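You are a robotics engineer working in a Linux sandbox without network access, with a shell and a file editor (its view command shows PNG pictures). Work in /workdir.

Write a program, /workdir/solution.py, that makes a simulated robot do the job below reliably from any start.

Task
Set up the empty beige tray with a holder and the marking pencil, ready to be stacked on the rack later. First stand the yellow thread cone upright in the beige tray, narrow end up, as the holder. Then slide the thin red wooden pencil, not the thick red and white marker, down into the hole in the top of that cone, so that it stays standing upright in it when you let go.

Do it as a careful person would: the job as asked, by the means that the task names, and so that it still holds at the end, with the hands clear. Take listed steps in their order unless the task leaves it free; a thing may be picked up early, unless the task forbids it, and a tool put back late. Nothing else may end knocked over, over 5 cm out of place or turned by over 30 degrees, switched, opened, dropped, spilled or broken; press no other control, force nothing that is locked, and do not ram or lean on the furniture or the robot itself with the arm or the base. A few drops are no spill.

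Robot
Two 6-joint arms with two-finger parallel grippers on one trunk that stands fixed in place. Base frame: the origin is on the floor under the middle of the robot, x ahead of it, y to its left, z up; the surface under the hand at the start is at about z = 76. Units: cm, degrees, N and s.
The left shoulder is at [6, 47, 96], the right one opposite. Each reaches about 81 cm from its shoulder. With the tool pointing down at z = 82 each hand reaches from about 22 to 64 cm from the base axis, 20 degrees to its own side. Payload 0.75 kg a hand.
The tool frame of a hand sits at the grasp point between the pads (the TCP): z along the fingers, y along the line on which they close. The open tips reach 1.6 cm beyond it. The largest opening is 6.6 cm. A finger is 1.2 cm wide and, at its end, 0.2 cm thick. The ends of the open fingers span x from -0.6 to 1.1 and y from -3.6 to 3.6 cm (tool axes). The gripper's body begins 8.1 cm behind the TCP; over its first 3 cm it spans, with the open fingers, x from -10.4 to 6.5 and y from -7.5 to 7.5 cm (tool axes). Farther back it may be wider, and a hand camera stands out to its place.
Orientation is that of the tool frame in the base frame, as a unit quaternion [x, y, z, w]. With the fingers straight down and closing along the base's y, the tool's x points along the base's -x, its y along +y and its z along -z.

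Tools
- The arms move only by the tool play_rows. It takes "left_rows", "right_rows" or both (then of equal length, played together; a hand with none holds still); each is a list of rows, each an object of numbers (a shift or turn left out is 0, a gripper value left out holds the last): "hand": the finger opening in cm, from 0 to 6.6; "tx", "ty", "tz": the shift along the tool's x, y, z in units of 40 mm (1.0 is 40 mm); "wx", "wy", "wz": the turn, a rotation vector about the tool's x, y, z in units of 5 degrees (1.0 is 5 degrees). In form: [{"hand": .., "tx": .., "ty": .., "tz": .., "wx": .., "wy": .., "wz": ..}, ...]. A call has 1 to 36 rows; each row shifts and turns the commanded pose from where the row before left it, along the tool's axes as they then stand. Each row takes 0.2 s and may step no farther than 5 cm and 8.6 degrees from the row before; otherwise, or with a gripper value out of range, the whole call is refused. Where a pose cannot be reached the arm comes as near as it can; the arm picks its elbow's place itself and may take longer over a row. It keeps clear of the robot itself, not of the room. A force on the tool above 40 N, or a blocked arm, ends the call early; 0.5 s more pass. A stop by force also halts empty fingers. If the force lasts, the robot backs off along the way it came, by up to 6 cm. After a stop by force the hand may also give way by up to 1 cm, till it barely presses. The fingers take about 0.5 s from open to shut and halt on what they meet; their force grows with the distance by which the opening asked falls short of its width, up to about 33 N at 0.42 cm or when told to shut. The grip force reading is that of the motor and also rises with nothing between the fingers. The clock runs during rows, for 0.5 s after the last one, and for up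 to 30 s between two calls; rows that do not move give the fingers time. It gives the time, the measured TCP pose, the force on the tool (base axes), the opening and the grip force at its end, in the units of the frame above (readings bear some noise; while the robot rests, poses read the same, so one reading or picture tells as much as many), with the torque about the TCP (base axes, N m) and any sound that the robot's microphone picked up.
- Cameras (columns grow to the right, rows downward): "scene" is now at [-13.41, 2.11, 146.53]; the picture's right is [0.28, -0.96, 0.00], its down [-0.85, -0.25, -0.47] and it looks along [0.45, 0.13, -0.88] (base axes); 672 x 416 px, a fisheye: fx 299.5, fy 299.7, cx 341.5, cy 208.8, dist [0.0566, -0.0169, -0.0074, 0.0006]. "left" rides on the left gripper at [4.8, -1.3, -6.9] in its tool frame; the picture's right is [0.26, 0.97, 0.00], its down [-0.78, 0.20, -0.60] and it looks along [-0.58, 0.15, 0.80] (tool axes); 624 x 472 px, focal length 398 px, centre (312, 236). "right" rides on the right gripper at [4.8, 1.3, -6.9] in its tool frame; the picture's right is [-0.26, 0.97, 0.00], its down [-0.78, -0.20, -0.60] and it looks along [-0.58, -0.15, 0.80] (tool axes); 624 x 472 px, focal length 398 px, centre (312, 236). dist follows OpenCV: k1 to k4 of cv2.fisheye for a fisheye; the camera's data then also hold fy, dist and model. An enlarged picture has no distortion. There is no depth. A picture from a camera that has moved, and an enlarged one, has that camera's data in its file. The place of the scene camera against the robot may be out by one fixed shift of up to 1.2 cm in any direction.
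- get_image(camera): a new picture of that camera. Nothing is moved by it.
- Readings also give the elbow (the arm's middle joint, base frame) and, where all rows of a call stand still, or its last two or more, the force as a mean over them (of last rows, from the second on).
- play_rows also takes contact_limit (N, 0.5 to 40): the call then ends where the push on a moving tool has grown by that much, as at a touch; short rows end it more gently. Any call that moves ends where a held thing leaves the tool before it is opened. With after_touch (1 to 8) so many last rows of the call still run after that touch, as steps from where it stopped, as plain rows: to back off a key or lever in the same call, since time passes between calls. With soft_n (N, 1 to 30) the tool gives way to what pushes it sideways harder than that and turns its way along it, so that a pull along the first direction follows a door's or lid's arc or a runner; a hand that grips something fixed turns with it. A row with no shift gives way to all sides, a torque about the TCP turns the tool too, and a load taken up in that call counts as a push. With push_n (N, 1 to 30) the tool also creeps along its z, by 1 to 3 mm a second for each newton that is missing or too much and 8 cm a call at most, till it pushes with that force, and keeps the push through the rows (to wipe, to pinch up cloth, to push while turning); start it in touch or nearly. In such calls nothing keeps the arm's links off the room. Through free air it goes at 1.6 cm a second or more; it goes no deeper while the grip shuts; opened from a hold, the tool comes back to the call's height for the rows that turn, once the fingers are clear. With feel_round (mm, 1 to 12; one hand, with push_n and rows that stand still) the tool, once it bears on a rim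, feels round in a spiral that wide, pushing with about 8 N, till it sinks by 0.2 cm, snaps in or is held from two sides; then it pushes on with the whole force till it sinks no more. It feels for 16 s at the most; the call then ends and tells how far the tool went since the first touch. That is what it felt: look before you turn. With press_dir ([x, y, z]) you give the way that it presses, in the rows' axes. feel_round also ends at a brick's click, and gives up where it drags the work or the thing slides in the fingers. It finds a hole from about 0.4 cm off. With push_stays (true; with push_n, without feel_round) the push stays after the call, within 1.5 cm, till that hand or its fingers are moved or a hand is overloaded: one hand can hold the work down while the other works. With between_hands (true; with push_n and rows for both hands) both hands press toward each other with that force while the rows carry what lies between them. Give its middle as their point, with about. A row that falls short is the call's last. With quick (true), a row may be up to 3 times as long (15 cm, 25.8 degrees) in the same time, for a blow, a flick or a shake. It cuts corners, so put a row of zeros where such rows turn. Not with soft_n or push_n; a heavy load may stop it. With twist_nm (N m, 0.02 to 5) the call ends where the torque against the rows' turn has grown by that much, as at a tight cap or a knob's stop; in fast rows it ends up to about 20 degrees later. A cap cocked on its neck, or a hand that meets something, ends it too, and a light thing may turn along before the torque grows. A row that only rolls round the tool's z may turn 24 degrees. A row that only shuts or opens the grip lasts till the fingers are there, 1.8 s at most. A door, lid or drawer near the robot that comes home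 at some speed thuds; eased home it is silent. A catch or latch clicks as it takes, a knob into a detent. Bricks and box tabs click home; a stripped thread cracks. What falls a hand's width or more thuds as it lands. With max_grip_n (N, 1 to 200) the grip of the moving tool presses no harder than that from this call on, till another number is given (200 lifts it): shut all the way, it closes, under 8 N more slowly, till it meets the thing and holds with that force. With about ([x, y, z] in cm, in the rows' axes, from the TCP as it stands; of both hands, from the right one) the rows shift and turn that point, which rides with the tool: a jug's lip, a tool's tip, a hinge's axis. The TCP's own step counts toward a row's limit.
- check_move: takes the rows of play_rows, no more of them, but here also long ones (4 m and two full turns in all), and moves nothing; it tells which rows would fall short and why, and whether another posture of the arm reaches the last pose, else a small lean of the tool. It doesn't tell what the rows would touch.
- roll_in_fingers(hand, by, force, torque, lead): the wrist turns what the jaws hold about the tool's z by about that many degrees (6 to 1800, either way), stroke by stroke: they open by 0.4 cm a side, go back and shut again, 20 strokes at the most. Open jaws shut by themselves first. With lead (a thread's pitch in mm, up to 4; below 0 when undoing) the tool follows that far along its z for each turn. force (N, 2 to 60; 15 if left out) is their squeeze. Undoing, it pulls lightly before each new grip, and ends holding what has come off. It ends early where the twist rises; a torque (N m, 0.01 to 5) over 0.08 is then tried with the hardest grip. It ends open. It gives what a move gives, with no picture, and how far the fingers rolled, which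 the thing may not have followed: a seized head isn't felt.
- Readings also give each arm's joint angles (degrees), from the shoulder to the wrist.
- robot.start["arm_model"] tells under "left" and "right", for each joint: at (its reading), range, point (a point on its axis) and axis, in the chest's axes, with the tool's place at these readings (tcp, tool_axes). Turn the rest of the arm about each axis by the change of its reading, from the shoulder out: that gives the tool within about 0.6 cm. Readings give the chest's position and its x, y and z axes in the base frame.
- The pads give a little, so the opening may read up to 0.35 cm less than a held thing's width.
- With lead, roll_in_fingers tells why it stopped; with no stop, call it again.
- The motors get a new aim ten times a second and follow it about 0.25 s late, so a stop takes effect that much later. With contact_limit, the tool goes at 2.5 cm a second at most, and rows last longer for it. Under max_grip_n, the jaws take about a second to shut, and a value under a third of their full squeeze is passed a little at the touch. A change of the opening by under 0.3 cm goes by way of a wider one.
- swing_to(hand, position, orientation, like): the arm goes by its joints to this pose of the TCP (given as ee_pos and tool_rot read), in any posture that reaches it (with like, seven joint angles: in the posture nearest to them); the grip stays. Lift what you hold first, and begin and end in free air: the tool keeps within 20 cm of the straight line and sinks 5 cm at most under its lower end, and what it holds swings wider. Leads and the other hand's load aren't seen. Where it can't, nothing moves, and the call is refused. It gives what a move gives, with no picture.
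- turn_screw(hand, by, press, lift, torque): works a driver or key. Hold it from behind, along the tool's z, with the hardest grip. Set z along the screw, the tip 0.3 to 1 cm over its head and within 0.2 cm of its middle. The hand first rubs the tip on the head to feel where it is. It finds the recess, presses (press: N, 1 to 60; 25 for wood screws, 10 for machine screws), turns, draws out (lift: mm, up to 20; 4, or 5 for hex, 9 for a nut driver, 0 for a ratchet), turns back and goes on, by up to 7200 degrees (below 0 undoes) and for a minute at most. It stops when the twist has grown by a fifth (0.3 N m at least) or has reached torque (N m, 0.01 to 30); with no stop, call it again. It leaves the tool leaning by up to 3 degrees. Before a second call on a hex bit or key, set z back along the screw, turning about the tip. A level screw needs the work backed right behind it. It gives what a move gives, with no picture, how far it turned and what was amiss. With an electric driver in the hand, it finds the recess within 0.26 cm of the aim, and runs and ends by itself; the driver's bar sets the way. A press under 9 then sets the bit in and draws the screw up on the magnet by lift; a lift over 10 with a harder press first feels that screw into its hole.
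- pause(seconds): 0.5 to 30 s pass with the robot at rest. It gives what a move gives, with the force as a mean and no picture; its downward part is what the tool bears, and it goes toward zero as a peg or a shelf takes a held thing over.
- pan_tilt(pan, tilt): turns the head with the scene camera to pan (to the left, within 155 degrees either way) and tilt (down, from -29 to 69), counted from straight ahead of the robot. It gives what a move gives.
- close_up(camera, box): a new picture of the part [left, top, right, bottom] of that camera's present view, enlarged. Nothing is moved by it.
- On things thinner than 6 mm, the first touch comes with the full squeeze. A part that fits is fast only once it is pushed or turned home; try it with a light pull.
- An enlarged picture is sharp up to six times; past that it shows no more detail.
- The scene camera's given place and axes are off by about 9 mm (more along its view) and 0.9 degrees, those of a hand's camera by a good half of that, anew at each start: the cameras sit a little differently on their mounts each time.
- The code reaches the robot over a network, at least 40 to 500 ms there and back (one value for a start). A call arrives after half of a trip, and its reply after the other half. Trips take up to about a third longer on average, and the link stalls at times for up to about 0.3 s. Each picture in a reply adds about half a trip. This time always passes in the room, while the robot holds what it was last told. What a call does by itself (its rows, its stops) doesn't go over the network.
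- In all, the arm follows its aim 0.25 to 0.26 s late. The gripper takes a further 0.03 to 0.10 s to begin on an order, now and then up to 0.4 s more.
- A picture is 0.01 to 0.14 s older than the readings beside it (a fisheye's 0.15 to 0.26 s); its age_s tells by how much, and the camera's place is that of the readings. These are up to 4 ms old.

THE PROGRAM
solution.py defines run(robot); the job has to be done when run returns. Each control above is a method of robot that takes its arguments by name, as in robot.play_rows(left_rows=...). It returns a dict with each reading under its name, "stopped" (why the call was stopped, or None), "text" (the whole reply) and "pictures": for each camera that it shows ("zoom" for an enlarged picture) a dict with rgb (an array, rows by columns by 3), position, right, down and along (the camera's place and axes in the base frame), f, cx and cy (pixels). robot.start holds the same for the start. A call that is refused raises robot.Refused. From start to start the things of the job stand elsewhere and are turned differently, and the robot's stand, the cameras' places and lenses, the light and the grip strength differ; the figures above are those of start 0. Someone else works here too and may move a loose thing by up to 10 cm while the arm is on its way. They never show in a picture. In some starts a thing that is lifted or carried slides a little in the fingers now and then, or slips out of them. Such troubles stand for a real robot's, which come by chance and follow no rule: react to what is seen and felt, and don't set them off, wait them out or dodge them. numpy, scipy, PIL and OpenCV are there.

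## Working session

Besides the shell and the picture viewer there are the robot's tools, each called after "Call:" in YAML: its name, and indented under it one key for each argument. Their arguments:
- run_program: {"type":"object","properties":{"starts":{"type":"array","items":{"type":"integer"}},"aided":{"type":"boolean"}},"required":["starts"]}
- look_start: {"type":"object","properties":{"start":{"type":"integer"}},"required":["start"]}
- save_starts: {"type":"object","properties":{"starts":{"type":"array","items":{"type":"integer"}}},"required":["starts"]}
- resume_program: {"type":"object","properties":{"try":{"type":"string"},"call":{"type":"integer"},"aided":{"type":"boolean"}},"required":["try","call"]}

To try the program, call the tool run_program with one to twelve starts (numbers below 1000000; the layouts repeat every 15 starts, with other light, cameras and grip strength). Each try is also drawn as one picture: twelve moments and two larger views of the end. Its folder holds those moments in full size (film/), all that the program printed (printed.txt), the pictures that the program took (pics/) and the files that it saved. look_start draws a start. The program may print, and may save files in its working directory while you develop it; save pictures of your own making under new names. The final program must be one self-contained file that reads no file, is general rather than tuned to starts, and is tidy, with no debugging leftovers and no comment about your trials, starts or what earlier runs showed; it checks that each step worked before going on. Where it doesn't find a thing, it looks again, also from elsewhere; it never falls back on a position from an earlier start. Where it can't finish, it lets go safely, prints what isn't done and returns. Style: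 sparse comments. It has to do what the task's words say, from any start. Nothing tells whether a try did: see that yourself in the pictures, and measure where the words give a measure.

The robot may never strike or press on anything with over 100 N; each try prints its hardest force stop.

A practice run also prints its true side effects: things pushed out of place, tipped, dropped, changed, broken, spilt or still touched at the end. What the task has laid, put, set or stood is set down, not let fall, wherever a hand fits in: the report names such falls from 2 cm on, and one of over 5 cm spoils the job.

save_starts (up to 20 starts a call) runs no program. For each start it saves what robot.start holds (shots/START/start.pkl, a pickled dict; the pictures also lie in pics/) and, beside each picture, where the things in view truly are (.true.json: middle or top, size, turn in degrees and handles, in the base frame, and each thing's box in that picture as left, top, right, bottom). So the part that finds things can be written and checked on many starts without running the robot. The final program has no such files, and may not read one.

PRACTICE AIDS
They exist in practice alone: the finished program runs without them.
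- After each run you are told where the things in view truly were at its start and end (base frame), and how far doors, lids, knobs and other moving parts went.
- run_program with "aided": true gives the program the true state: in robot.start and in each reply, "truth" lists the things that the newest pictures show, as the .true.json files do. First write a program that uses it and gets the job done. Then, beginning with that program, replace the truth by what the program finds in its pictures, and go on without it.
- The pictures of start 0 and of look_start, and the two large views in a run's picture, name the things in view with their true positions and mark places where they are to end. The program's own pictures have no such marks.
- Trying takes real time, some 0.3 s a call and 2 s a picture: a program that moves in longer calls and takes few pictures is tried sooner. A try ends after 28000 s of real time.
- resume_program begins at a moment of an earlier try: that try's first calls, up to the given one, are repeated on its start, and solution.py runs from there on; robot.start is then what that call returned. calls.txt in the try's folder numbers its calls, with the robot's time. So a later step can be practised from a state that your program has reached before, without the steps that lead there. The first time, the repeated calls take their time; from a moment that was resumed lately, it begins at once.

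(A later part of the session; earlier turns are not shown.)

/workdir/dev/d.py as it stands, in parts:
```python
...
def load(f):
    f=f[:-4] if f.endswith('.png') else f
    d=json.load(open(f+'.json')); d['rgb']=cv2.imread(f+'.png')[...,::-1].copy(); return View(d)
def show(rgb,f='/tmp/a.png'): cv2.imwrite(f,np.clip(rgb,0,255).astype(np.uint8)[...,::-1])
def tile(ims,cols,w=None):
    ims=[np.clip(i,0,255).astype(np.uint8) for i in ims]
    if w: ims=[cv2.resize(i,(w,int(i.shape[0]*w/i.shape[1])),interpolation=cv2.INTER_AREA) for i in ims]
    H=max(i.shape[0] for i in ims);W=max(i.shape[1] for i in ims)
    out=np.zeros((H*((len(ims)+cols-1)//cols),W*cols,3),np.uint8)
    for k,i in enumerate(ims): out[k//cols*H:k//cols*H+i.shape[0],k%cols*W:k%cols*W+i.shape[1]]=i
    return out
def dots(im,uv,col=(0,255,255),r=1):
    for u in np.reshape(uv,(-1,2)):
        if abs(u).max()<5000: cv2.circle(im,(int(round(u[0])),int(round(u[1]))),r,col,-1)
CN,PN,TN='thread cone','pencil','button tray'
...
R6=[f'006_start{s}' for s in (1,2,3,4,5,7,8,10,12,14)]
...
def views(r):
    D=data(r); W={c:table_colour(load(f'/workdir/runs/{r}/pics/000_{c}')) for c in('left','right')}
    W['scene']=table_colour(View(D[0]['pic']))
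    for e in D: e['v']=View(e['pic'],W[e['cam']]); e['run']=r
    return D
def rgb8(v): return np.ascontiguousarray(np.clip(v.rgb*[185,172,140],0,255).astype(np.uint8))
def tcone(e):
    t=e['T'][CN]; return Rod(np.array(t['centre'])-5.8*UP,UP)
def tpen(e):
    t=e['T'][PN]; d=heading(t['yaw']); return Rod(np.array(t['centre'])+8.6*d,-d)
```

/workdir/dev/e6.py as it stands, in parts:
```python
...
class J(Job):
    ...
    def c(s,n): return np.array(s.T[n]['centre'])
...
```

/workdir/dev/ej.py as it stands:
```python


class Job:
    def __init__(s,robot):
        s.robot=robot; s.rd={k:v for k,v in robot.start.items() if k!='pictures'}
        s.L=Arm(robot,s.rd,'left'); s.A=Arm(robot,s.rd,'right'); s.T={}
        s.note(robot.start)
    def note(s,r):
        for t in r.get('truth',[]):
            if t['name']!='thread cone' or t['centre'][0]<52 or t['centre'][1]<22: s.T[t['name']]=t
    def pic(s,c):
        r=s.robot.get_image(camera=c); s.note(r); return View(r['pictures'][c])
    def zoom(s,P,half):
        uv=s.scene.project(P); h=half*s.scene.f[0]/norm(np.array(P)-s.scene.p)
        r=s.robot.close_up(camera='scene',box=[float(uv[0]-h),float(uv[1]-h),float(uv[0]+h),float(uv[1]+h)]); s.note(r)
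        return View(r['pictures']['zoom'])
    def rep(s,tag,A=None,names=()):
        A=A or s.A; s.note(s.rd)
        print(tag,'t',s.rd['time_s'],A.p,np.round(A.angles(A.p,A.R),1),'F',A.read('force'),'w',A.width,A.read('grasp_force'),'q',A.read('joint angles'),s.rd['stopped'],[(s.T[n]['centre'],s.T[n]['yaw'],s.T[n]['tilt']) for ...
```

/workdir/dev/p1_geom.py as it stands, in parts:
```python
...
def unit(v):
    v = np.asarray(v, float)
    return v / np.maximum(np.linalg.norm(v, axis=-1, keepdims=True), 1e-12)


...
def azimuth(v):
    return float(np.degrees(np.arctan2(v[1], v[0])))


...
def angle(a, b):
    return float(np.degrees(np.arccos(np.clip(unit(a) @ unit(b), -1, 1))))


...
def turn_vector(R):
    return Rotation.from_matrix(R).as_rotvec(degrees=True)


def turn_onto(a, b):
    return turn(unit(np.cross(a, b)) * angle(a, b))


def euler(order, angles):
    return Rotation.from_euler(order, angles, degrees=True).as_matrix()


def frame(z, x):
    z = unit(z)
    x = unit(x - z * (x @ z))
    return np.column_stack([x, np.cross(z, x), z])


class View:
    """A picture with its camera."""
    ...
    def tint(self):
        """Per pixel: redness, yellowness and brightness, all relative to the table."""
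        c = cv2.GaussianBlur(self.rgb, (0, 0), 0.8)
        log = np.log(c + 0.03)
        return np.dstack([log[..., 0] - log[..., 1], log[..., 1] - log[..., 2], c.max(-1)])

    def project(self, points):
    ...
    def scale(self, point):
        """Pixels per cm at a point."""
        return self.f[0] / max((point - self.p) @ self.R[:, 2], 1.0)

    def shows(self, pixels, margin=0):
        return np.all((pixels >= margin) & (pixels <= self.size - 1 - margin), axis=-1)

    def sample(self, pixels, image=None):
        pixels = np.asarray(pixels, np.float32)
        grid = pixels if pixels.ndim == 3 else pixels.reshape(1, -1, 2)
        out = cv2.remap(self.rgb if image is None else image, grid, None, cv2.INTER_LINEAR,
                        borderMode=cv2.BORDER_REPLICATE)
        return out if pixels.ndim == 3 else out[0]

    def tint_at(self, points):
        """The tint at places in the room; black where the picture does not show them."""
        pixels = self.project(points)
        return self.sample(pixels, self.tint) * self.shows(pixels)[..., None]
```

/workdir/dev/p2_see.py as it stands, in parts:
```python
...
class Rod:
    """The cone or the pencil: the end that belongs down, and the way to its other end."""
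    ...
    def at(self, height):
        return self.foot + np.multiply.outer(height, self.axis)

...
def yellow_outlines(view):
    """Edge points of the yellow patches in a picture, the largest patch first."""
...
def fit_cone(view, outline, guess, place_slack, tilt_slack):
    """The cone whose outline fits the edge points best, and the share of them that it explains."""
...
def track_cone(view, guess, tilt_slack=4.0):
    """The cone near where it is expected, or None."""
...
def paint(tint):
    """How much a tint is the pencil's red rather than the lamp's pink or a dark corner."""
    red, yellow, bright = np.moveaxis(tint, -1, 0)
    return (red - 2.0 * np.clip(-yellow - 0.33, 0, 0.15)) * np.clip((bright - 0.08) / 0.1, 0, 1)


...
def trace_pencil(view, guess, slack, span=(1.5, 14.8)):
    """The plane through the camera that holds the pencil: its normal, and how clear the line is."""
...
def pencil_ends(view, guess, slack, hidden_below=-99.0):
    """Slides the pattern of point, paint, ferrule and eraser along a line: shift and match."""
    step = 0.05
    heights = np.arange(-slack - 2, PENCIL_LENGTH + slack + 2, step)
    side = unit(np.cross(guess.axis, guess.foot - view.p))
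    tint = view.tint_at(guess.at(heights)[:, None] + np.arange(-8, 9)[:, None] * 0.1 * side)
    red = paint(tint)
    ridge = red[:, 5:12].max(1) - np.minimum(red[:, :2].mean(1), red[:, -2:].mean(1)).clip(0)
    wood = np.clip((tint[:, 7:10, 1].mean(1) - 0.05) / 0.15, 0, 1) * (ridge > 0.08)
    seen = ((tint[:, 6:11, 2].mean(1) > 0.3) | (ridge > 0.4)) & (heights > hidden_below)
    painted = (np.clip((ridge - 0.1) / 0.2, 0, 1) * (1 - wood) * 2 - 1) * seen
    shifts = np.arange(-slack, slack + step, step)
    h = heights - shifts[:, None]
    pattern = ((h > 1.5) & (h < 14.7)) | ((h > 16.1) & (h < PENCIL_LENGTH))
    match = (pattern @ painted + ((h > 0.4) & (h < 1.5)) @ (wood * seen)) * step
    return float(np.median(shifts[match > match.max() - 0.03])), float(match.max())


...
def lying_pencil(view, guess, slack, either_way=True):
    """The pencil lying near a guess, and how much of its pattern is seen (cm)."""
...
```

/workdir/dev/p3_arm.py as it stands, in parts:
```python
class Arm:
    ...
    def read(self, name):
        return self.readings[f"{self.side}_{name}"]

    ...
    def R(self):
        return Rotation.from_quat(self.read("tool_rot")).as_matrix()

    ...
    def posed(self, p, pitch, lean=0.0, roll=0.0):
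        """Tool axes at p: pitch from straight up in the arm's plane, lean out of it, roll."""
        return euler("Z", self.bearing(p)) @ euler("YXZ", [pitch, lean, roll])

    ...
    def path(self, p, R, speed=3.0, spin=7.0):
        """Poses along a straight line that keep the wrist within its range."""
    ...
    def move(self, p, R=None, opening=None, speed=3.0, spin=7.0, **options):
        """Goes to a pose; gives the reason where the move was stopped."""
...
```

View /tmp/a.png

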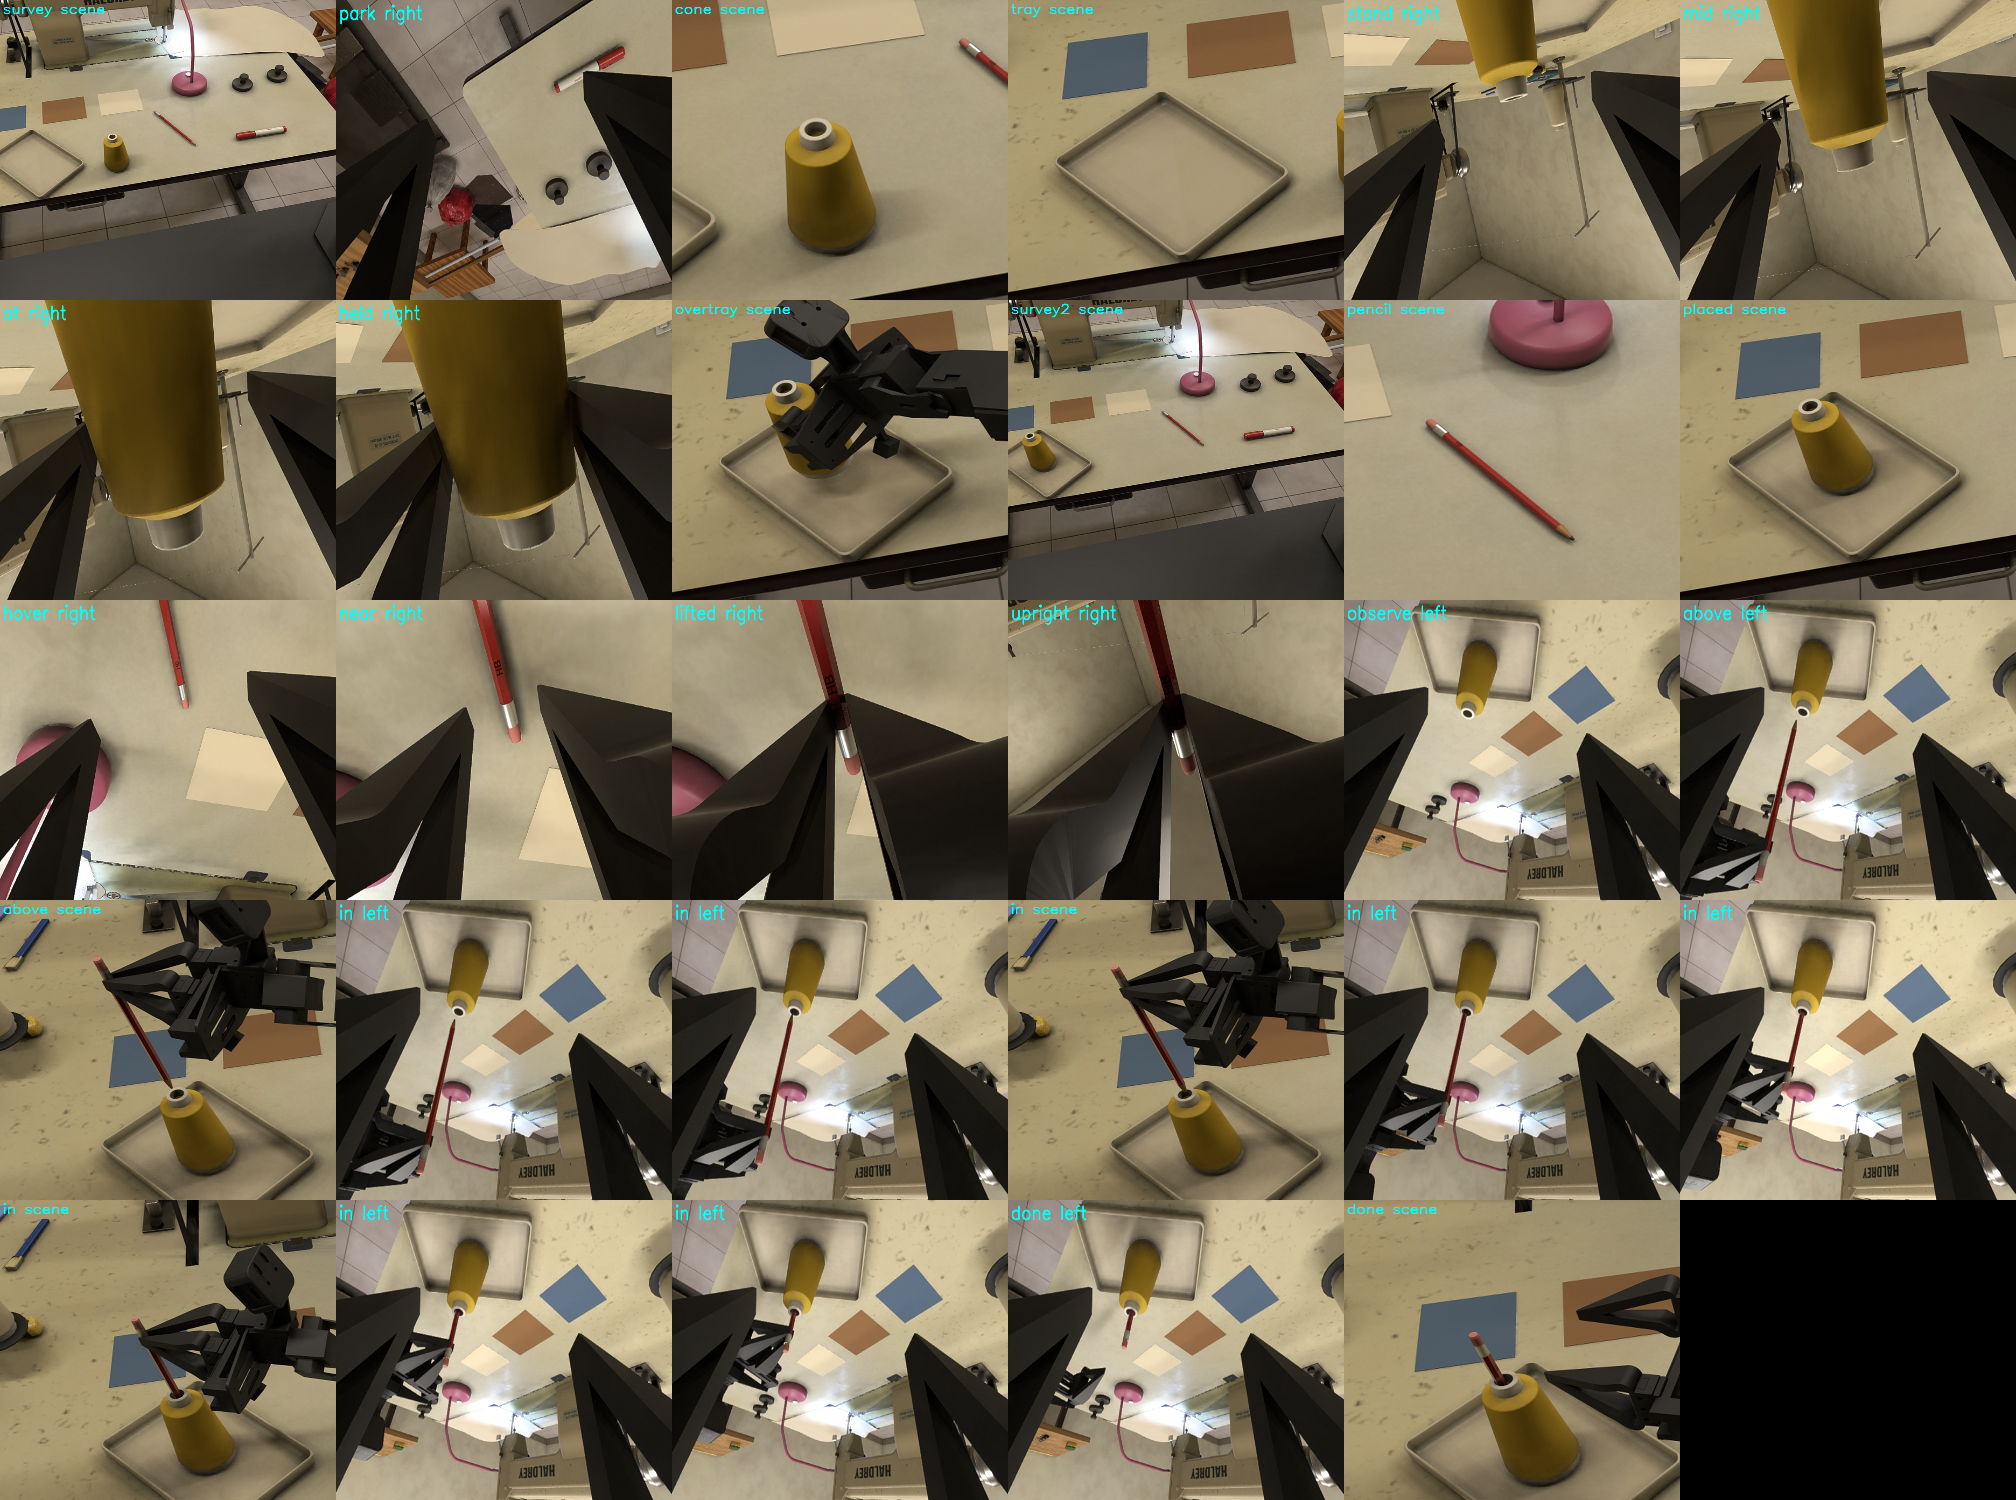

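```bash
cd /workdir; sed -i 's/^CONE_PROFILE = .*/CONE_PROFILE = [(1.2, 3.1), (10.05, 2.19), (10.34, 1.67)]/' dev/p2_see.py; cat > /tmp/t.py <<'E'
exec(open('/workdir/dev/d.py').read())
ims=[]
for r in R6:
    D=views(r)
    for e in D:
        if e['tag'] in('above',) or (e['tag']=='placed'):
            if e['tag']=='placed': continue
            v=e['v']; g=tcone(e)
            t=time.time(); c=track_cone(v,g); dt=time.time()-t
            if c is None: print(r,e['cam'],None); continue
            o=yellow_outlines(v)[0]; _,sh=fit_cone(v,o,c,[4]*3,4)
            print(r,e['cam'],c.at(11.6)-g.at(11.6),round(c.tilt,1),round(sh,2),round(dt,2), round(v.scale(c.at(11.6)),1))
            u=v.project(c.at(11.6)); s=v.scale(c.at(11.6)); k=60/s
            M=np.array([[k,0,150-k*u[0]],[0,k,150-k*u[1]]])
            im=cv2.warpAffine(rgb8(v),M,(300,300),flags=cv2.INTER_CUBIC)
            t=np.linspace(0,2*np.pi,24,endpoint=False); F=frame(c.axis,np.array([1.,0,0]))
            for rad in(0.65,1.1): dots(im,(v.project(c.at(11.6)+rad*np.column_stack([np.cos(t),np.sin(t)])@F[:,:2].T)-u)*k+150,r=1)
            ims.append(im)
show(tile(ims,6))
E
./py /tmp/t.py
```

```text
006_start1 left [1.13 0.01 0.57] 1.1 0.78 0.12 12.1
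006_start1 scene [0.07 1.02 1.03] 0.5 0.76 0.31 20.8
006_start3 left [-0.35 -0.93  0.92] 4.4 0.8 0.09 12.2
006_start3 scene [-1.41  1.82 -1.55] 1.2 0.8 0.12 19.9
006_start4 left [ 1.03 -0.77  0.23] 1.9 0.77 0.11 11.9
006_start4 scene [ 2.03 -0.65 -0.34] 0.6 0.77 0.12 20.5
006_start7 left [ 0.75 -0.23 -1.53] 2.1 0.76 0.16 11.7
006_start7 scene [ 0.03  0.22 -2.99] 0.6 0.75 0.11 19.4
006_start8 left [-1.08 -0.06 -1.29] 3.0 0.77 0.1 12.1
006_start8 scene [ 1.26 -0.97 -0.73] 0.4 0.78 0.1 20.2
006_start10 left [-0.34  0.43 -1.5 ] 3.1 0.78 0.1 12.0
006_start10 scene [-1.57 -0.98 -1.39] 1.1 0.73 0.09 20.9
006_start12 left [ 0.13 -0.94 -1.  ] 1.4 0.75 0.09 11.7
006_start12 scene [ 1.91  1.   -1.76] 0.5 0.73 0.11 20.5
006_start14 left None
006_start14 scene None
```

View /tmp/a.png

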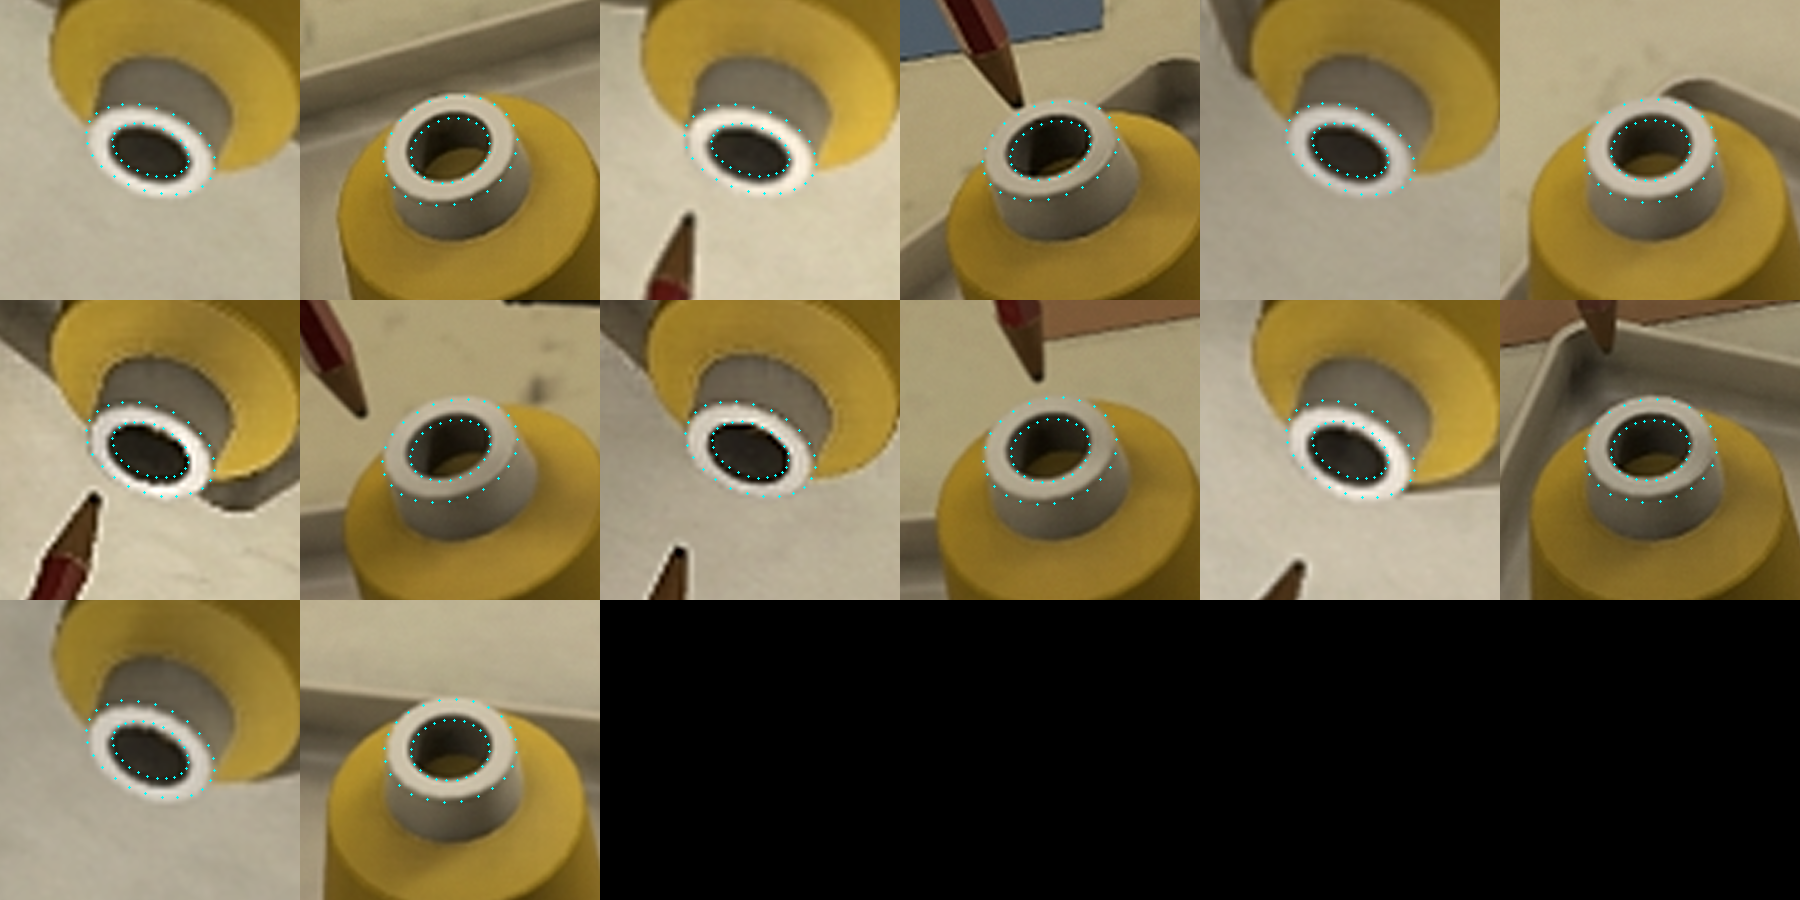

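```bash
cd /workdir; cat > /tmp/t.py <<'E'
exec(open('/workdir/dev/d.py').read())
for r in R6:
    D=views(r); s=r[4:].ljust(8)
    for e in D:
        if e['tag'] in('stand','mid','at','held'):
            v=e['v']; g=tcone(e); p=np.array(e['rd']['right_ee_pos']); R=Rotation.from_quat(e['rd']['right_tool_rot']).as_matrix()
            c=track_cone(v,g)
            if c is None: s+=f" | {e['tag']} None"; continue
            H=euler('Z',azimuth(R[:,2]))
            s+=f" | {e['tag']} {np.round(H.T@(c.at(8.)-g.at(8.)),1)} {np.round(np.degrees(H.T@c.axis)[:2]).astype(int)}"
            if e['tag']=='held': s+=f" y={(R.T@(c.at(8.3)-p))[1]:.2f} w={e['rd']['right_grip_width']}"
    print(s)
E
./py /tmp/t.py
cat > dev/e7.py <<'E'
def run(robot):
    j=Job(robot); A=j.A
    print(A.upper,A.fore,A.hand,A.limits.tolist())
    p=np.array([30,-25,100.]); A.move(p,A.posed(p,180))
    def chk(p,R):
        poses=A.path(np.array(p,float),R,100,40); rows=[]
        poses=[poses[0],poses[-1]]
        for (p0,R0),(p1,R1) in zip(poses,poses[1:]):
            rows.append(dict(zip(("tx","ty","tz","wx","wy","wz"),map(float,[*(R0.T@(p1-p0)/4),*(turn_vector(R0.T@R1)/5)]))))
        return robot.check_move(right_rows=rows)
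    for p,roll in(([30,-25,77.6],0),([22,-25,77.6],0),([75,-25,77.6],0)):
        r=chk(p,A.posed(np.array(p),180,0,roll)); print({k:v for k,v in r.items() if k not in('truth','pictures') and not k.startswith(('left','right_j','chest'))})
    out=open('o.txt','w')
    for y in(-35,-20,-5):
        for pitch,z in((180,77.6),(120,83.5),(150,83.5)):
          for roll in ((0,90,170) if pitch==180 else (0,)):
            s=''
            for x in(20,22,24,26,28,30):
                p=np.array([x,y,z]); r=chk(p,A.posed(p,pitch,0,roll)); out.write(f'{x} {y} {pitch} {roll} {r["text"]!r}\n')
    out.close()
E
cat dev/p1_geom.py dev/p3_arm.py dev/ej.py dev/e7.py > solution.py
```

```text
start1   | stand [-0.1 -1.6 -0.6] [13  1] | stand [-0.2 -1.8 -0.9] [ 4 -2] | mid [-0.2 -1.8 -0.6] [ 3 -2] | at [-0.3 -1.8 -0.6] [ 2 -2] | held [-0.3 -1.5 -0.6] [ 1 -1] y=-0.22 w=3.69
start2   | stand [-0.  -0.6  0.4] [ 3 -3] | mid [-0.2 -0.6  0.5] [ 0 -3] | at [-0.4 -0.5  0.2] [-1 -3] | held [-0.4 -0.4  0.2] [-1 -2] y=-0.12 w=4.84
start3   | stand [-0.2 -0.3 -0.3] [4 0] | mid [-0.2 -0.3 -0. ] [2 0] | at [-0.4 -0.2 -0.2] [1 0] | held [-0.4 -0.1 -0.2] [1 1] y=0.22 w=4.51
start4   | stand [ 1.5  1.5 -0.9] [9 1] | mid [ 1.6  1.4 -0.6] [3 0] | at [ 1.4  1.4 -0.8] [2 0] | held [ 1.5  1.2 -0.9] [1 0] y=-0.09 w=4.38
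start5   | stand [ 0.2 -0.8  0.3] [ 3 -2] | mid [ 0.  -0.9  0.3] [ 0 -1] | at [-0.3 -0.8  0.1] [ 0 -1] | held [-0.3 -0.6 -0.2] [ 1 -2] y=0.13 w=4.22
start7   | stand [-0.3 -1.9  0.2] [ 3 -2] | mid [-0.4 -1.9  0.4] [ 1 -2] | at [-0.5 -1.7  0.2] [ 0 -1] | held [-0.5 -1.6  0.3] [ 0 -1] y=-0.18 w=4.51
start8   | stand [-0.3  1.2 -0.2] [3 3] | mid [-0.4  1.2 -0. ] [1 3] | at [-0.6  1.2 -0.3] [0 3] | held [-0.6  1.1 -0.2] [0 3] y=0.39 w=4.54
start10  | stand [ 0.8 -1.  -1.1] [10 -6] | mid [ 0.8 -1.1 -0.7] [ 2 -5] | at [ 0.7 -0.9 -0.9] [ 1 -5] | held [ 0.6 -0.8 -0.8] [0 0] y=0.05 w=4.53
start12  | stand [-0.5  2.1 -0.8] [10 -2] | mid [-0.4  2.  -0.6] [ 3 -2] | at [-0.4  1.8 -0.6] [ 2 -2] | held [-0.5  1.7 -0.6] [ 1 -2] y=0.58 w=4.34
start14  | stand [ 0.1 -1.   1.7] [0 0] | stand [-0.2 -0.8  1.4] [ 1 -2] | mid [-0.5 -0.8  1.4] [-1 -1] | at [-0.7 -0.7  1.1] [-2 -1] | held [-0.7 -0.6  1.2] [-2 -1] y=0.13 w=4.73
```

Call:
run_program:
  starts: [5]
  aided: true

```text
start 5: the program ran to its end; ended at 21 s after 94 calls; force stops 0; side effects: none; picture: runs/007_start5/film.png
truly, at the start (base frame, cm): thread cone middle [26.5, -15.8, 81.8], turned 59.0 degrees; button tray middle [31.1, 4.0, 77.0], turned 76.0 degrees; pencil middle [23.0, -33.9, 76.4], turned 82.0 degrees; thread cone middle [53.0, 24.0, 88.2], turned 90.0 degrees; full bobbin middle [65.3, 40.0, 76.8], turned 90.0 degrees; empty bobbin middle [65.3, 36.8, 76.8], turned 90.0 degrees; bobbin tray middle [67.0, 40.0, 76.8], turned 94.0 degrees; empty bobbin middle [68.7, 43.2, 76.8], turned 90.0 degrees; full bobbin middle [68.7, 40.0, 76.8], turned 90.0 degrees; full bobbin middle [68.7, 36.8, 76.8], turned 90.0 degrees
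truly, at the end (base frame, cm): thread cone middle [26.5, -15.8, 81.8], turned 59.0 degrees; button tray middle [31.1, 4.0, 77.0], turned 76.0 degrees; pencil middle [23.0, -33.9, 76.4], turned 82.0 degrees; thread cone middle [53.0, 24.0, 88.2], turned 90.0 degrees; pocket piece middle [51.5, -23.0, 76.0]; marker pen middle [32.5, -52.8, 76.9], turned 90.0 degrees; pocket facing middle [51.5, -7.0, 76.0]; flat screwdriver middle [58.8, 30.0, 77.2], turned 92.0 degrees; gooseneck lamp middle [54.5, -44.5, 77.7], turned 90.0 degrees; full bobbin middle [65.3, 40.0, 76.8], turned 90.0 degrees; empty bobbin middle [65.3, 36.8, 76.8], turned 90.0 degrees; lamp gooseneck middle [62.8, -45.7, 92.3], turned to 0.2 degrees (shut 0.0, open -30.0); bobbin tray middle [67.0, 40.0, 76.8], turned 94.0 degrees; empty bobbin middle [68.7, 43.2, 76.8], turned 90.0 degrees; full bobbin middle [68.7, 40.0, 76.8], turned 90.0 degrees; full bobbin middle [68.7, 36.8, 76.8], turned 90.0 degrees
truly, parts that move: lamp button slides from 0 (shut) to 2 (open) mm: -0 at the start, -0 to -0 on the way, -0 at the end; lamp gooseneck turns from 0 (shut) to -30 (open) degrees: 0.2 at the start, 0.2 to 0.2 on the way, 0.2 at the end
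30.58967309403616 30.004043060894308 19.970513263308984 [[-175.0, 175.0], [-104.0, 70.0], [2.0, 178.0], [-175.0, 175.0], [-105.0, 126.0], [-175.0, 175.0]]
{'stopped': None, 'text': 'every row is in reach', 'every row is in reach': ''}
{'stopped': None, 'text': "right hand would fall short: row 1 (row 1: the arm would meet the robot's body; short by 3.6 cm and 2.0 degrees; no clear posture reaches the last pose from here; it does with the tool turned by [-5.0, 30.0, 0.0] degrees about the base axes)", 'right hand would fall short': "row 1 (row 1: the arm would meet the robot's body; short by 3.6 cm and 2.0 degrees; no clear posture reaches the last pose from here; it does with the tool turned by [-5.0, 30.0, 0.0] degrees about the base axes)"}
{'stopped': None, 'text': 'right hand would fall short: row 1 (row 1: joint 2 at its end (1 is at the shoulder); short by 14.6 cm and 7.0 degrees; no clear posture reaches the last pose from here)', 'right hand would fall short': 'row 1 (row 1: joint 2 at its end (1 is at the shoulder); short by 14.6 cm and 7.0 degrees; no clear posture reaches the last pose from here)'}
```

```bash
cd /workdir; python3 - <<'E'
import re,collections
T=collections.OrderedDict()
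for l in open('runs/007_start5/o.txt'):
    x,y,p,r,t=l.split(' ',4)
    m=re.search(r'short by ([\d.]+) cm',t)
    T.setdefault((y,p,r),[]).append(m.group(1)+('b' if 'body' in t else 'j') if m else 'ok')
for k,v in T.items(): print(k,v)
E
cat > /tmp/t.py <<'E'
exec(open('/workdir/dev/d.py').read())
import copy
def aligned(view,seen,known):
    v=copy.copy(view); Q=turn_onto(seen.axis,known.axis)
    v.R=Q@view.R; v.p=known.at(11.6)+Q@(view.p-seen.at(11.6)); return v
for r in R6:
    D=views(r)
    for i,e in enumerate(D):
        if e['tag'] in('above','in','done') and e['cam']=='scene':
            vs=[e['v'],D[i-1]['v']]; g=tcone(e)
            cs=[track_cone(v,g) for v in vs]
            if None in cs: print(r,e['tag'],'nocone'); continue
            vs=[aligned(v,c,g) for v,c in zip(vs,cs)]
            p=np.array(e['rd']['right_ee_pos']); R=Rotation.from_quat(e['rd']['right_tool_rot']).as_matrix()
            rod=Rod(p+1.2*R[:,2]+14.2*R[:,0],-R[:,0]) if e['tag']!='done' else g
            ok=True
            for slack in(2.5,0.5):
                low=max(1.5,(g.at(12.2)-rod.foot)@rod.axis)
                tr=[trace_pencil(v,rod,slack,(low,14.8 if e['tag']=='done' else 13)) for v in vs]
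                if any(n is None for n,_ in tr): ok=False;break
                N=np.array([n for n,_ in tr]); ax=unit(np.cross(*N)); ax*=np.sign(ax@rod.axis)
                foot=np.linalg.solve(np.vstack([N,ax]),[N[0]@vs[0].p,N[1]@vs[1].p,ax@rod.foot])
                rod=Rod(foot,ax)
            if not ok: print(r,e['tag'],'notrace'); continue
            en=[pencil_ends(v,rod,3.0,(g.at(11.6)-rod.foot)@rod.axis) for v in vs]
            T=e['T'][PN]
            print(r[4:],e['tag'],np.round([s for _,s in tr],2),np.round(en,2).tolist(),'mid err',rod.at(8.6+en[0][0])-T['centre'],'tilt',round(rod.tilt,1),90-T['tilt'],'tip',rod.at(en[0][0])-g.at(11.6),round(angle(N[0],N[1])))
E
./py /tmp/t.py
```

```text
('-35', '180', '0') ['5.5b', '2.7b', 'ok', 'ok', 'ok', 'ok']
('-35', '180', '90') ['4.9b', '3.0b', '0.8b', 'ok', 'ok', 'ok']
('-35', '180', '170') ['6.1b', '4.2b', '0.6b', '1.6j', '1.6j', '1.6j']
('-35', '120', '0') ['4.9b', '6.6j', '6.6j', '6.5j', '6.8j', '6.9j']
('-35', '150', '0') ['2.4b', '1.2b', 'ok', 'ok', 'ok', 'ok']
('-20', '180', '0') ['5.9b', '3.8b', '1.1b', 'ok', 'ok', 'ok']
('-20', '180', '90') ['3.3b', '1.9b', 'ok', 'ok', 'ok', 'ok']
('-20', '180', '170') ['6.0b', '3.7b', '1.1b', 'ok', 'ok', 'ok']
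('-20', '120', '0') ['7.2j', '6.9j', '6.6j', '6.3j', 'ok', 'ok']
('-20', '150', '0') ['2.2b', '0.5b', 'ok', 'ok', 'ok', 'ok']
('-5', '180', '0') ['7.6b', '5.1b', '2.0b', 'ok', 'ok', 'ok']
('-5', '180', '90') ['3.4b', '1.5b', 'ok', 'ok', 'ok', 'ok']
('-5', '180', '170') ['7.6b', '4.9b', '1.1b', 'ok', 'ok', 'ok']
('-5', '120', '0') ['9.3j', '8.9j', '8.8j', '8.5j', '8.3j', '8.1j']
('-5', '150', '0') ['3.4b', '0.9b', 'ok', 'ok', 'ok', 'ok']
006_start1 above notrace
start3 above [0.95 1.  ] [[-0.73, 1.16], [-0.28, -1.09]] mid err [-0.08 -0.08  0.03] tilt 2.3 2 tip [-0.6  -0.11  2.04] 89
start3 in [0.95 1.  ] [[-0.73, 3.06], [-0.33, 0.47]] mid err [-0.08 -0.08  0.04] tilt 2.1 2 tip [-0.11 -0.29  0.64] 88
start3 in [0.91 1.  ] [[-0.3, 1.07], [-0.53, 8.43]] mid err [0.01 0.06 0.63] tilt 2.1 2 tip [-0.02 -0.25 -5.57] 88
start3 done [1.   0.99] [[0.12, 1.93], [0.05, 3.71]] mid err [ 0.02 -0.01  0.12] tilt 1.5 2 tip [ -0.04  -0.02 -11.47] 87
start4 above [1. 1.] [[0.67, -2.32], [1.12, 5.9]] mid err [-0.02  0.12  0.22] tilt 2.1 -2 tip [ 0.83 -0.07  3.33] 63
start4 in [1. 1.] [[0.57, -0.36], [0.87, 1.91]] mid err [-0.06  0.15  0.26] tilt 1.9 -2 tip [0.04 0.25 0.67] 66
start4 in [1. 1.] [[0.5, 2.07], [0.72, 1.09]] mid err [-0.07  0.07  0.18] tilt 1.9 -2 tip [ 0.34  0.04 -6.02] 66
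start4 done [0.96 1.  ] [[-0.0, 2.96], [0.1, 2.13]] mid err [-0.06  0.08  0.02] tilt 4.5 -4 tip [  0.26   0.59 -11.55] 64
start7 above [0.88 1.  ] [[2.67, -3.78], [-0.43, -2.15]] mid err [-0.06  0.1   3.52] tilt 2.2 2 tip [-0.97  0.94  5.83] 92
start7 in [0.88 1.  ] [[2.9, -5.37], [-0.4, -0.99]] mid err [-0.08  0.16  3.7 ] tilt 2.2 2 tip [ 0.14 -0.25  4.2 ] 89
start7 in [0.81 1.  ] [[-0.58, -2.32], [-0.53, -2.24]] mid err [-0.06 -0.    0.22] tilt 3.2 2 tip [ 0.32 -0.35 -5.76] 90
start7 done [0.97 0.99] [[-2.38, -0.19], [0.02, 1.99]] mid err [ 0.01 -0.19 -2.36] tilt 2.9 2 tip [  0.28  -0.38 -13.95] 90
start8 above [1. 1.] [[2.97, -5.49], [0.2, 7.79]] mid err [0.21 0.15 3.2 ] tilt 5.5 4 tip [-0.22 -0.15  5.84] 76
start8 in [0.99 1.  ] [[-0.18, -2.91], [0.07, 7.64]] mid err [-0.1   0.11  0.23] tilt 5.2 4 tip [-0.97  0.08  0.67] 77
start8 in [0.93 0.99] [[-2.95, -0.44], [2.97, 2.01]] mid err [ -1.52  -0.31 -11.32] tilt 6.8 6 tip [ -1.82  -0.68 -11.46] 76
start8 done [0.84 0.92] [[-0.2, 1.63], [-0.15, 1.0]] mid err [-0.05 -0.11  0.02] tilt 8.4 -6 tip [  0.72  -1.28 -11.59] 91
start10 above [0.86 1.  ] [[0.42, 2.07], [0.65, 7.82]] mid err [-0.08  0.03  0.29] tilt 5.7 -3 tip [-0.27  0.46  3.33] 75
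start10 in [0.87 1.  ] [[0.27, 3.77], [0.55, 3.07]] mid err [-0.11 -0.01  0.11] tilt 5.9 -2 tip [ 0.62 -0.18  0.65] 73
start10 in [0.9  0.99] [[-2.18, -0.23], [2.97, 2.25]] mid err [  1.44  -0.47 -11.16] tilt 9.1 -4 tip [  2.18  -0.95 -11.25] 79
start10 done [0.9  0.97] [[-0.13, 0.72], [-0.03, 1.94]] mid err [-0.    0.15 -0.  ] tilt 7.8 -4 tip [ -0.45   1.26 -11.52] 57
006_start12 above notrace
006_start12 in notrace
006_start12 in notrace
006_start12 done notrace
006_start14 above nocone
006_start14 in nocone
006_start14 in nocone
006_start14 done nocone
```

```bash
cd /workdir; grep -E "^30 -5 120|^26 -20 120" runs/007_start5/o.txt; cat > /tmp/t.py <<'E'
exec(open('/workdir/dev/d.py').read())
import copy
def aligned(view,seen,known):
    v=copy.copy(view); Q=turn_onto(seen.axis,known.axis)
    v.R=Q@view.R; v.p=known.at(11.6)+Q@(view.p-seen.at(11.6)); return v
S=[]
def strip(v,rod,name):
    h=np.arange(-3,20,0.04); side=unit(np.cross(rod.axis,rod.foot-v.p))
    P=rod.at(h)[:,None]+np.arange(-20,21)[:,None]*0.04*side
    uv=v.project(P); im=v.sample(uv)*v.shows(uv)[...,None]; t=v.tint_at(P)
    S.append((name,v,rod))
    a=np.ascontiguousarray(np.clip(im*[185,172,140],0,255).astype(np.uint8).transpose(1,0,2)); cv2.putText(a,name,(0,9),0,0.35,(0,255,255))
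    g=lambda x:np.repeat(np.clip(x.T,0,255)[...,None],3,2).astype(np.uint8)
    return np.hstack([a,g(t[...,0]*200+40),g(t[...,1]*300+100)])
ims=[]
for r in R6:
    D=views(r)
    for i,e in enumerate(D):
        if e['tag'] in('above',) and e['cam']=='scene':
            vs=[e['v'],D[i-1]['v']]; g=tcone(e)
            cs=[track_cone(v,g) for v in vs]
            if None in cs: continue
            vs=[aligned(v,c,g) for v,c in zip(vs,cs)]
            p=np.array(e['rd']['right_ee_pos']); R=Rotation.from_quat(e['rd']['right_tool_rot']).as_matrix()
            rod=Rod(p+1.2*R[:,2]+14.2*R[:,0],-R[:,0]); ok=True
            for slack in(2.5,0.5):
                tr=[trace_pencil(v,rod,slack,(1.5,13)) for v in vs]
                if any(n is None for n,_ in tr): ok=False;break
                N=np.array([n for n,_ in tr]); ax=unit(np.cross(*N)); ax*=np.sign(ax@rod.axis)
                rod=Rod(np.linalg.solve(np.vstack([N,ax]),[N[0]@vs[0].p,N[1]@vs[1].p,ax@(np.array(e['T'][PN]['centre'])-8.6*ax)]),ax)
            if ok: ims+=[strip(v,rod,r[9:]+c) for v,c in zip(vs,'SL')]
        if e['tag'] in('pencil','hover') :
            rod,m=lying_pencil(e['v'],tpen(e),4.5,False)
            if rod is not None and (e['tag']=='pencil' or r[9:] in('5','4','12','7')): ims.append(strip(e['v'],rod,r[9:]+e['tag']+f' {m:.1f}'))
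show(tile(ims,1)); pickle.dump([(n,v.__dict__,r.foot,r.axis) for n,v,r in S],open('/tmp/S.pkl','wb'))
E
./py /tmp/t.py
```

```text
26 -20 120 0 "right hand would fall short: row 1 (row 1: the arm can't take that pose from this posture; short by 6.3 cm and 21.0 degrees; another posture of the arm reaches the last pose)"
30 -5 120 0 "right hand would fall short: row 1 (row 1: the arm can't take that pose from this posture; short by 8.1 cm and 19.0 degrees; another posture of the arm reaches the last pose)"
```

View /tmp/a.png

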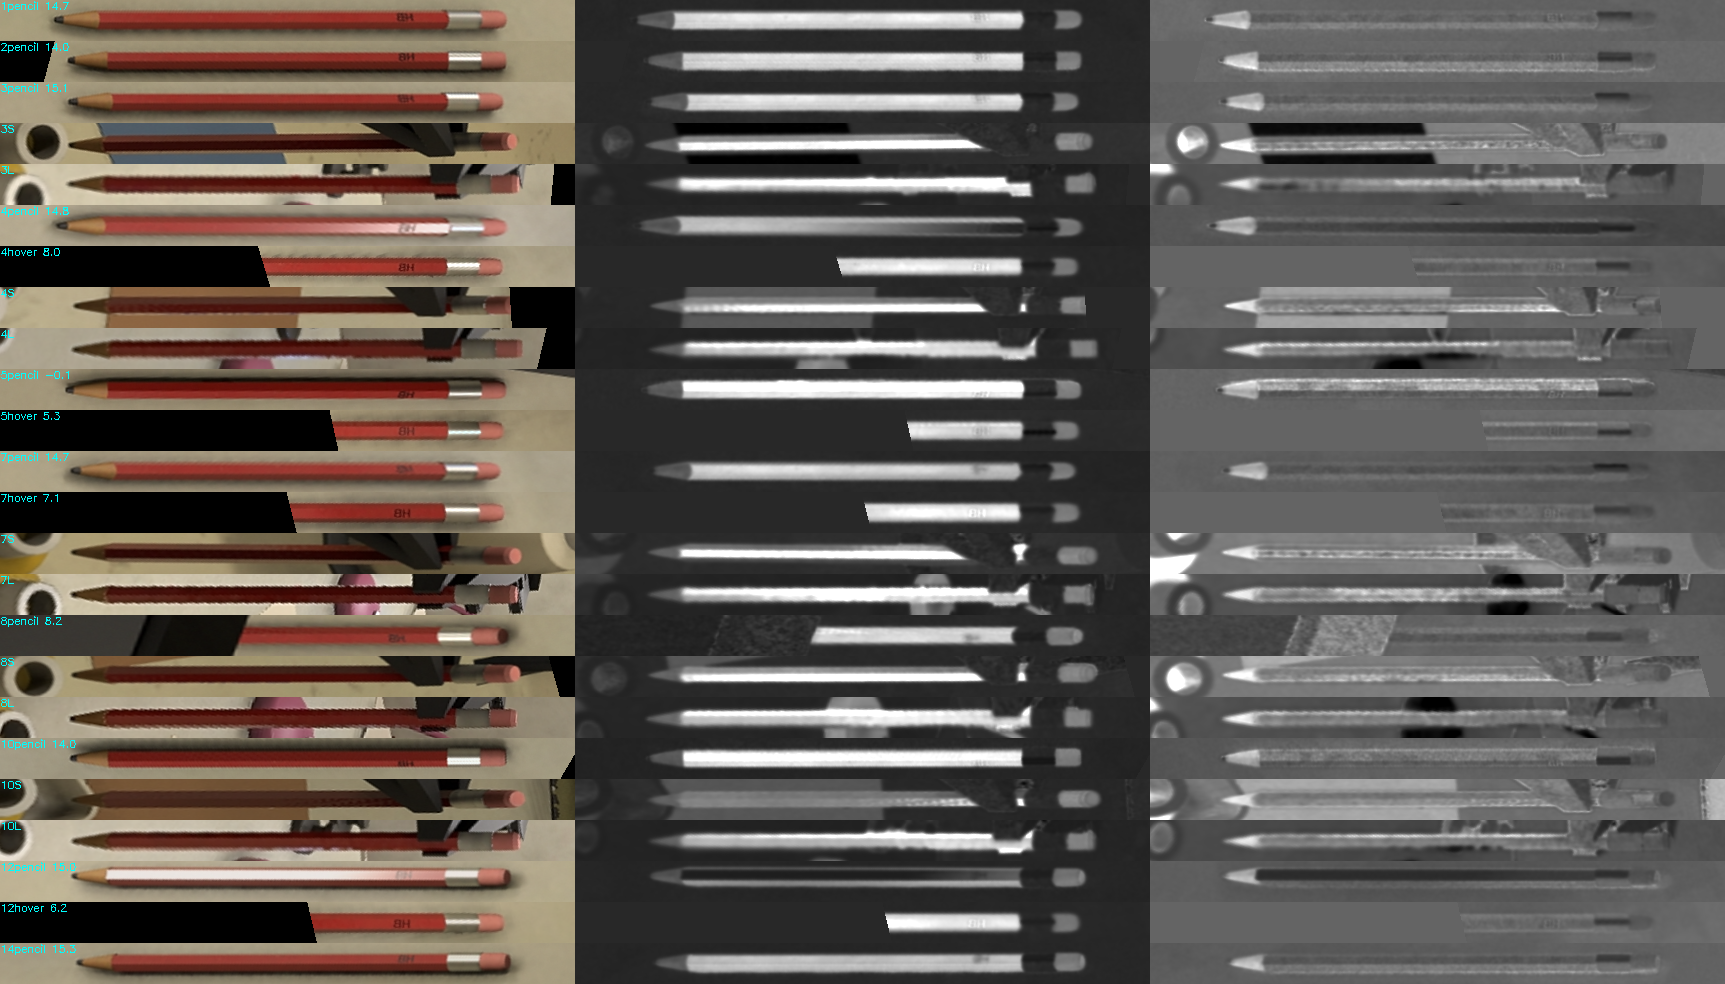

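```bash
cd /workdir; python3 - <<'E'
s=open('dev/p2_see.py').read()
s=s.replace('''    return (red - 2.0 * np.clip(-yellow - 0.33, 0, 0.15)) * np.clip((bright - 0.08) / 0.1, 0, 1)''',
'''    red = (red - 2.0 * np.clip(-yellow - 0.33, 0, 0.15)) / np.sqrt(bright + 0.03)
    return np.clip(red, 0, 1) * np.clip((bright - 0.05) / 0.08, 0, 1)''')
s=s.replace('''    wood = np.clip((tint[:, 7:10, 1].mean(1) - 0.05) / 0.15, 0, 1) * (ridge > 0.08)
    seen = ((tint[:, 6:11, 2].mean(1) > 0.3) | (ridge > 0.4)) & (heights > hidden_below)
''','''    core = tint[:, 7:10].mean(1)
    wood = np.clip((core[:, 1] - 0.75 * core[:, 0]) / 0.1, 0, 1) * (ridge > 0.08) * (core[:, 1] > 0.1)
    seen = ((core[:, 2] > 0.25) | (ridge > 0.5)) & (heights > hidden_below)
''')
open('dev/p2_see.py','w').write(s)
E
cat > /tmp/t2.py <<'E'
exec(open('/workdir/dev/d.py').read())
for n,d,f,a in pickle.load(open('/tmp/S.pkl','rb')):
    v=View.__new__(View); v.__dict__=d; rod=Rod(f,a)
    nrm,sc=trace_pencil(v,rod,2.5,(1.5,13))
    print(n.ljust(14),np.round(pencil_ends(v,rod,3.0),2),'flip',np.round(pencil_ends(v,Rod(rod.at(17.2),-a),3.0),2),'trace',round(sc,2),np.round([(rod.at(h)-v.p)@nrm for h in(0,14)],2))
E
./py /tmp/t2.py
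```

```text
1pencil 14.7   [-0.   14.65] flip [ 0.8  12.36] trace 1.0 [0.01 0.01]
2pencil 14.0   [-0.   14.96] flip [ 1.25 12.35] trace 1.0 [0.   0.01]
3pencil 15.1   [-0.1 15.2] flip [ 0.82 12.34] trace 1.0 [0.01 0.02]
3S             [-0.48 13.58] flip [ 1.52 11.95] trace 1.0 [ 0.03 -0.08]
3L             [ 0.45 14.39] flip [ 0.67 12.3 ] trace 1.0 [0.   0.01]
4pencil 14.8   [ 0.02 14.5 ] flip [ 0.75 12.69] trace 1.0 [ 0.   -0.02]
4hover 8.0     [-0.05  8.06] flip [0.77 7.4 ] trace 1.0 [0. 0.]
4S             [ 0.2  13.56] flip [ 1.3  11.18] trace 1.0 [-0.09 -0.06]
4L             [ 0.62 14.49] flip [ 0.52 12.2 ] trace 1.0 [ 0.01 -0.  ]
5pencil -0.1   [ 0.02 14.86] flip [ 0.7  12.43] trace 1.0 [-0.01 -0.03]
5hover 5.3     [-0.03  5.37] flip [0.72 4.66] trace 1.0 [ 0.03 -0.  ]
7pencil 14.7   [-0.1  14.73] flip [ 0.8 12.2] trace 1.0 [-0.    0.02]
7hover 7.1     [-0.03  7.09] flip [0.82 6.26] trace 1.0 [-0.    0.01]
7S             [ 0.1  13.07] flip [-1.55 10.45] trace 0.97 [-0.05 -0.02]
7L             [ 0.37 14.62] flip [ 0.72 12.25] trace 1.0 [0.01 0.02]
8pencil 8.2    [0.02 8.26] flip [-2.1   7.64] trace 0.58 [-0. -0.]
8S             [ 0.12 13.63] flip [ 1.6  11.44] trace 1.0 [-0.07 -0.08]
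8L             [ 0.37 14.56] flip [ 0.67 12.44] trace 1.0 [0.01 0.01]
10pencil 14.0  [-0.   14.88] flip [ 0.77 12.46] trace 1.0 [-0.   -0.02]
10S            [ 0.12 13.28] flip [ 1.42 10.94] trace 1.0 [ 0.01 -0.01]
10L            [ 0.47 14.57] flip [ 0.52 12.43] trace 1.0 [-0.    0.01]
12pencil 15.0  [ 0.02 14.72] flip [ 0.75 12.43] trace 1.0 [0.06 0.07]
12hover 6.2    [-0.03  6.29] flip [0.82 5.47] trace 1.0 [0.02 0.  ]
14pencil 15.3  [-0.   15.22] flip [ 0.72 12.26] trace 1.0 [0.02 0.  ]
```

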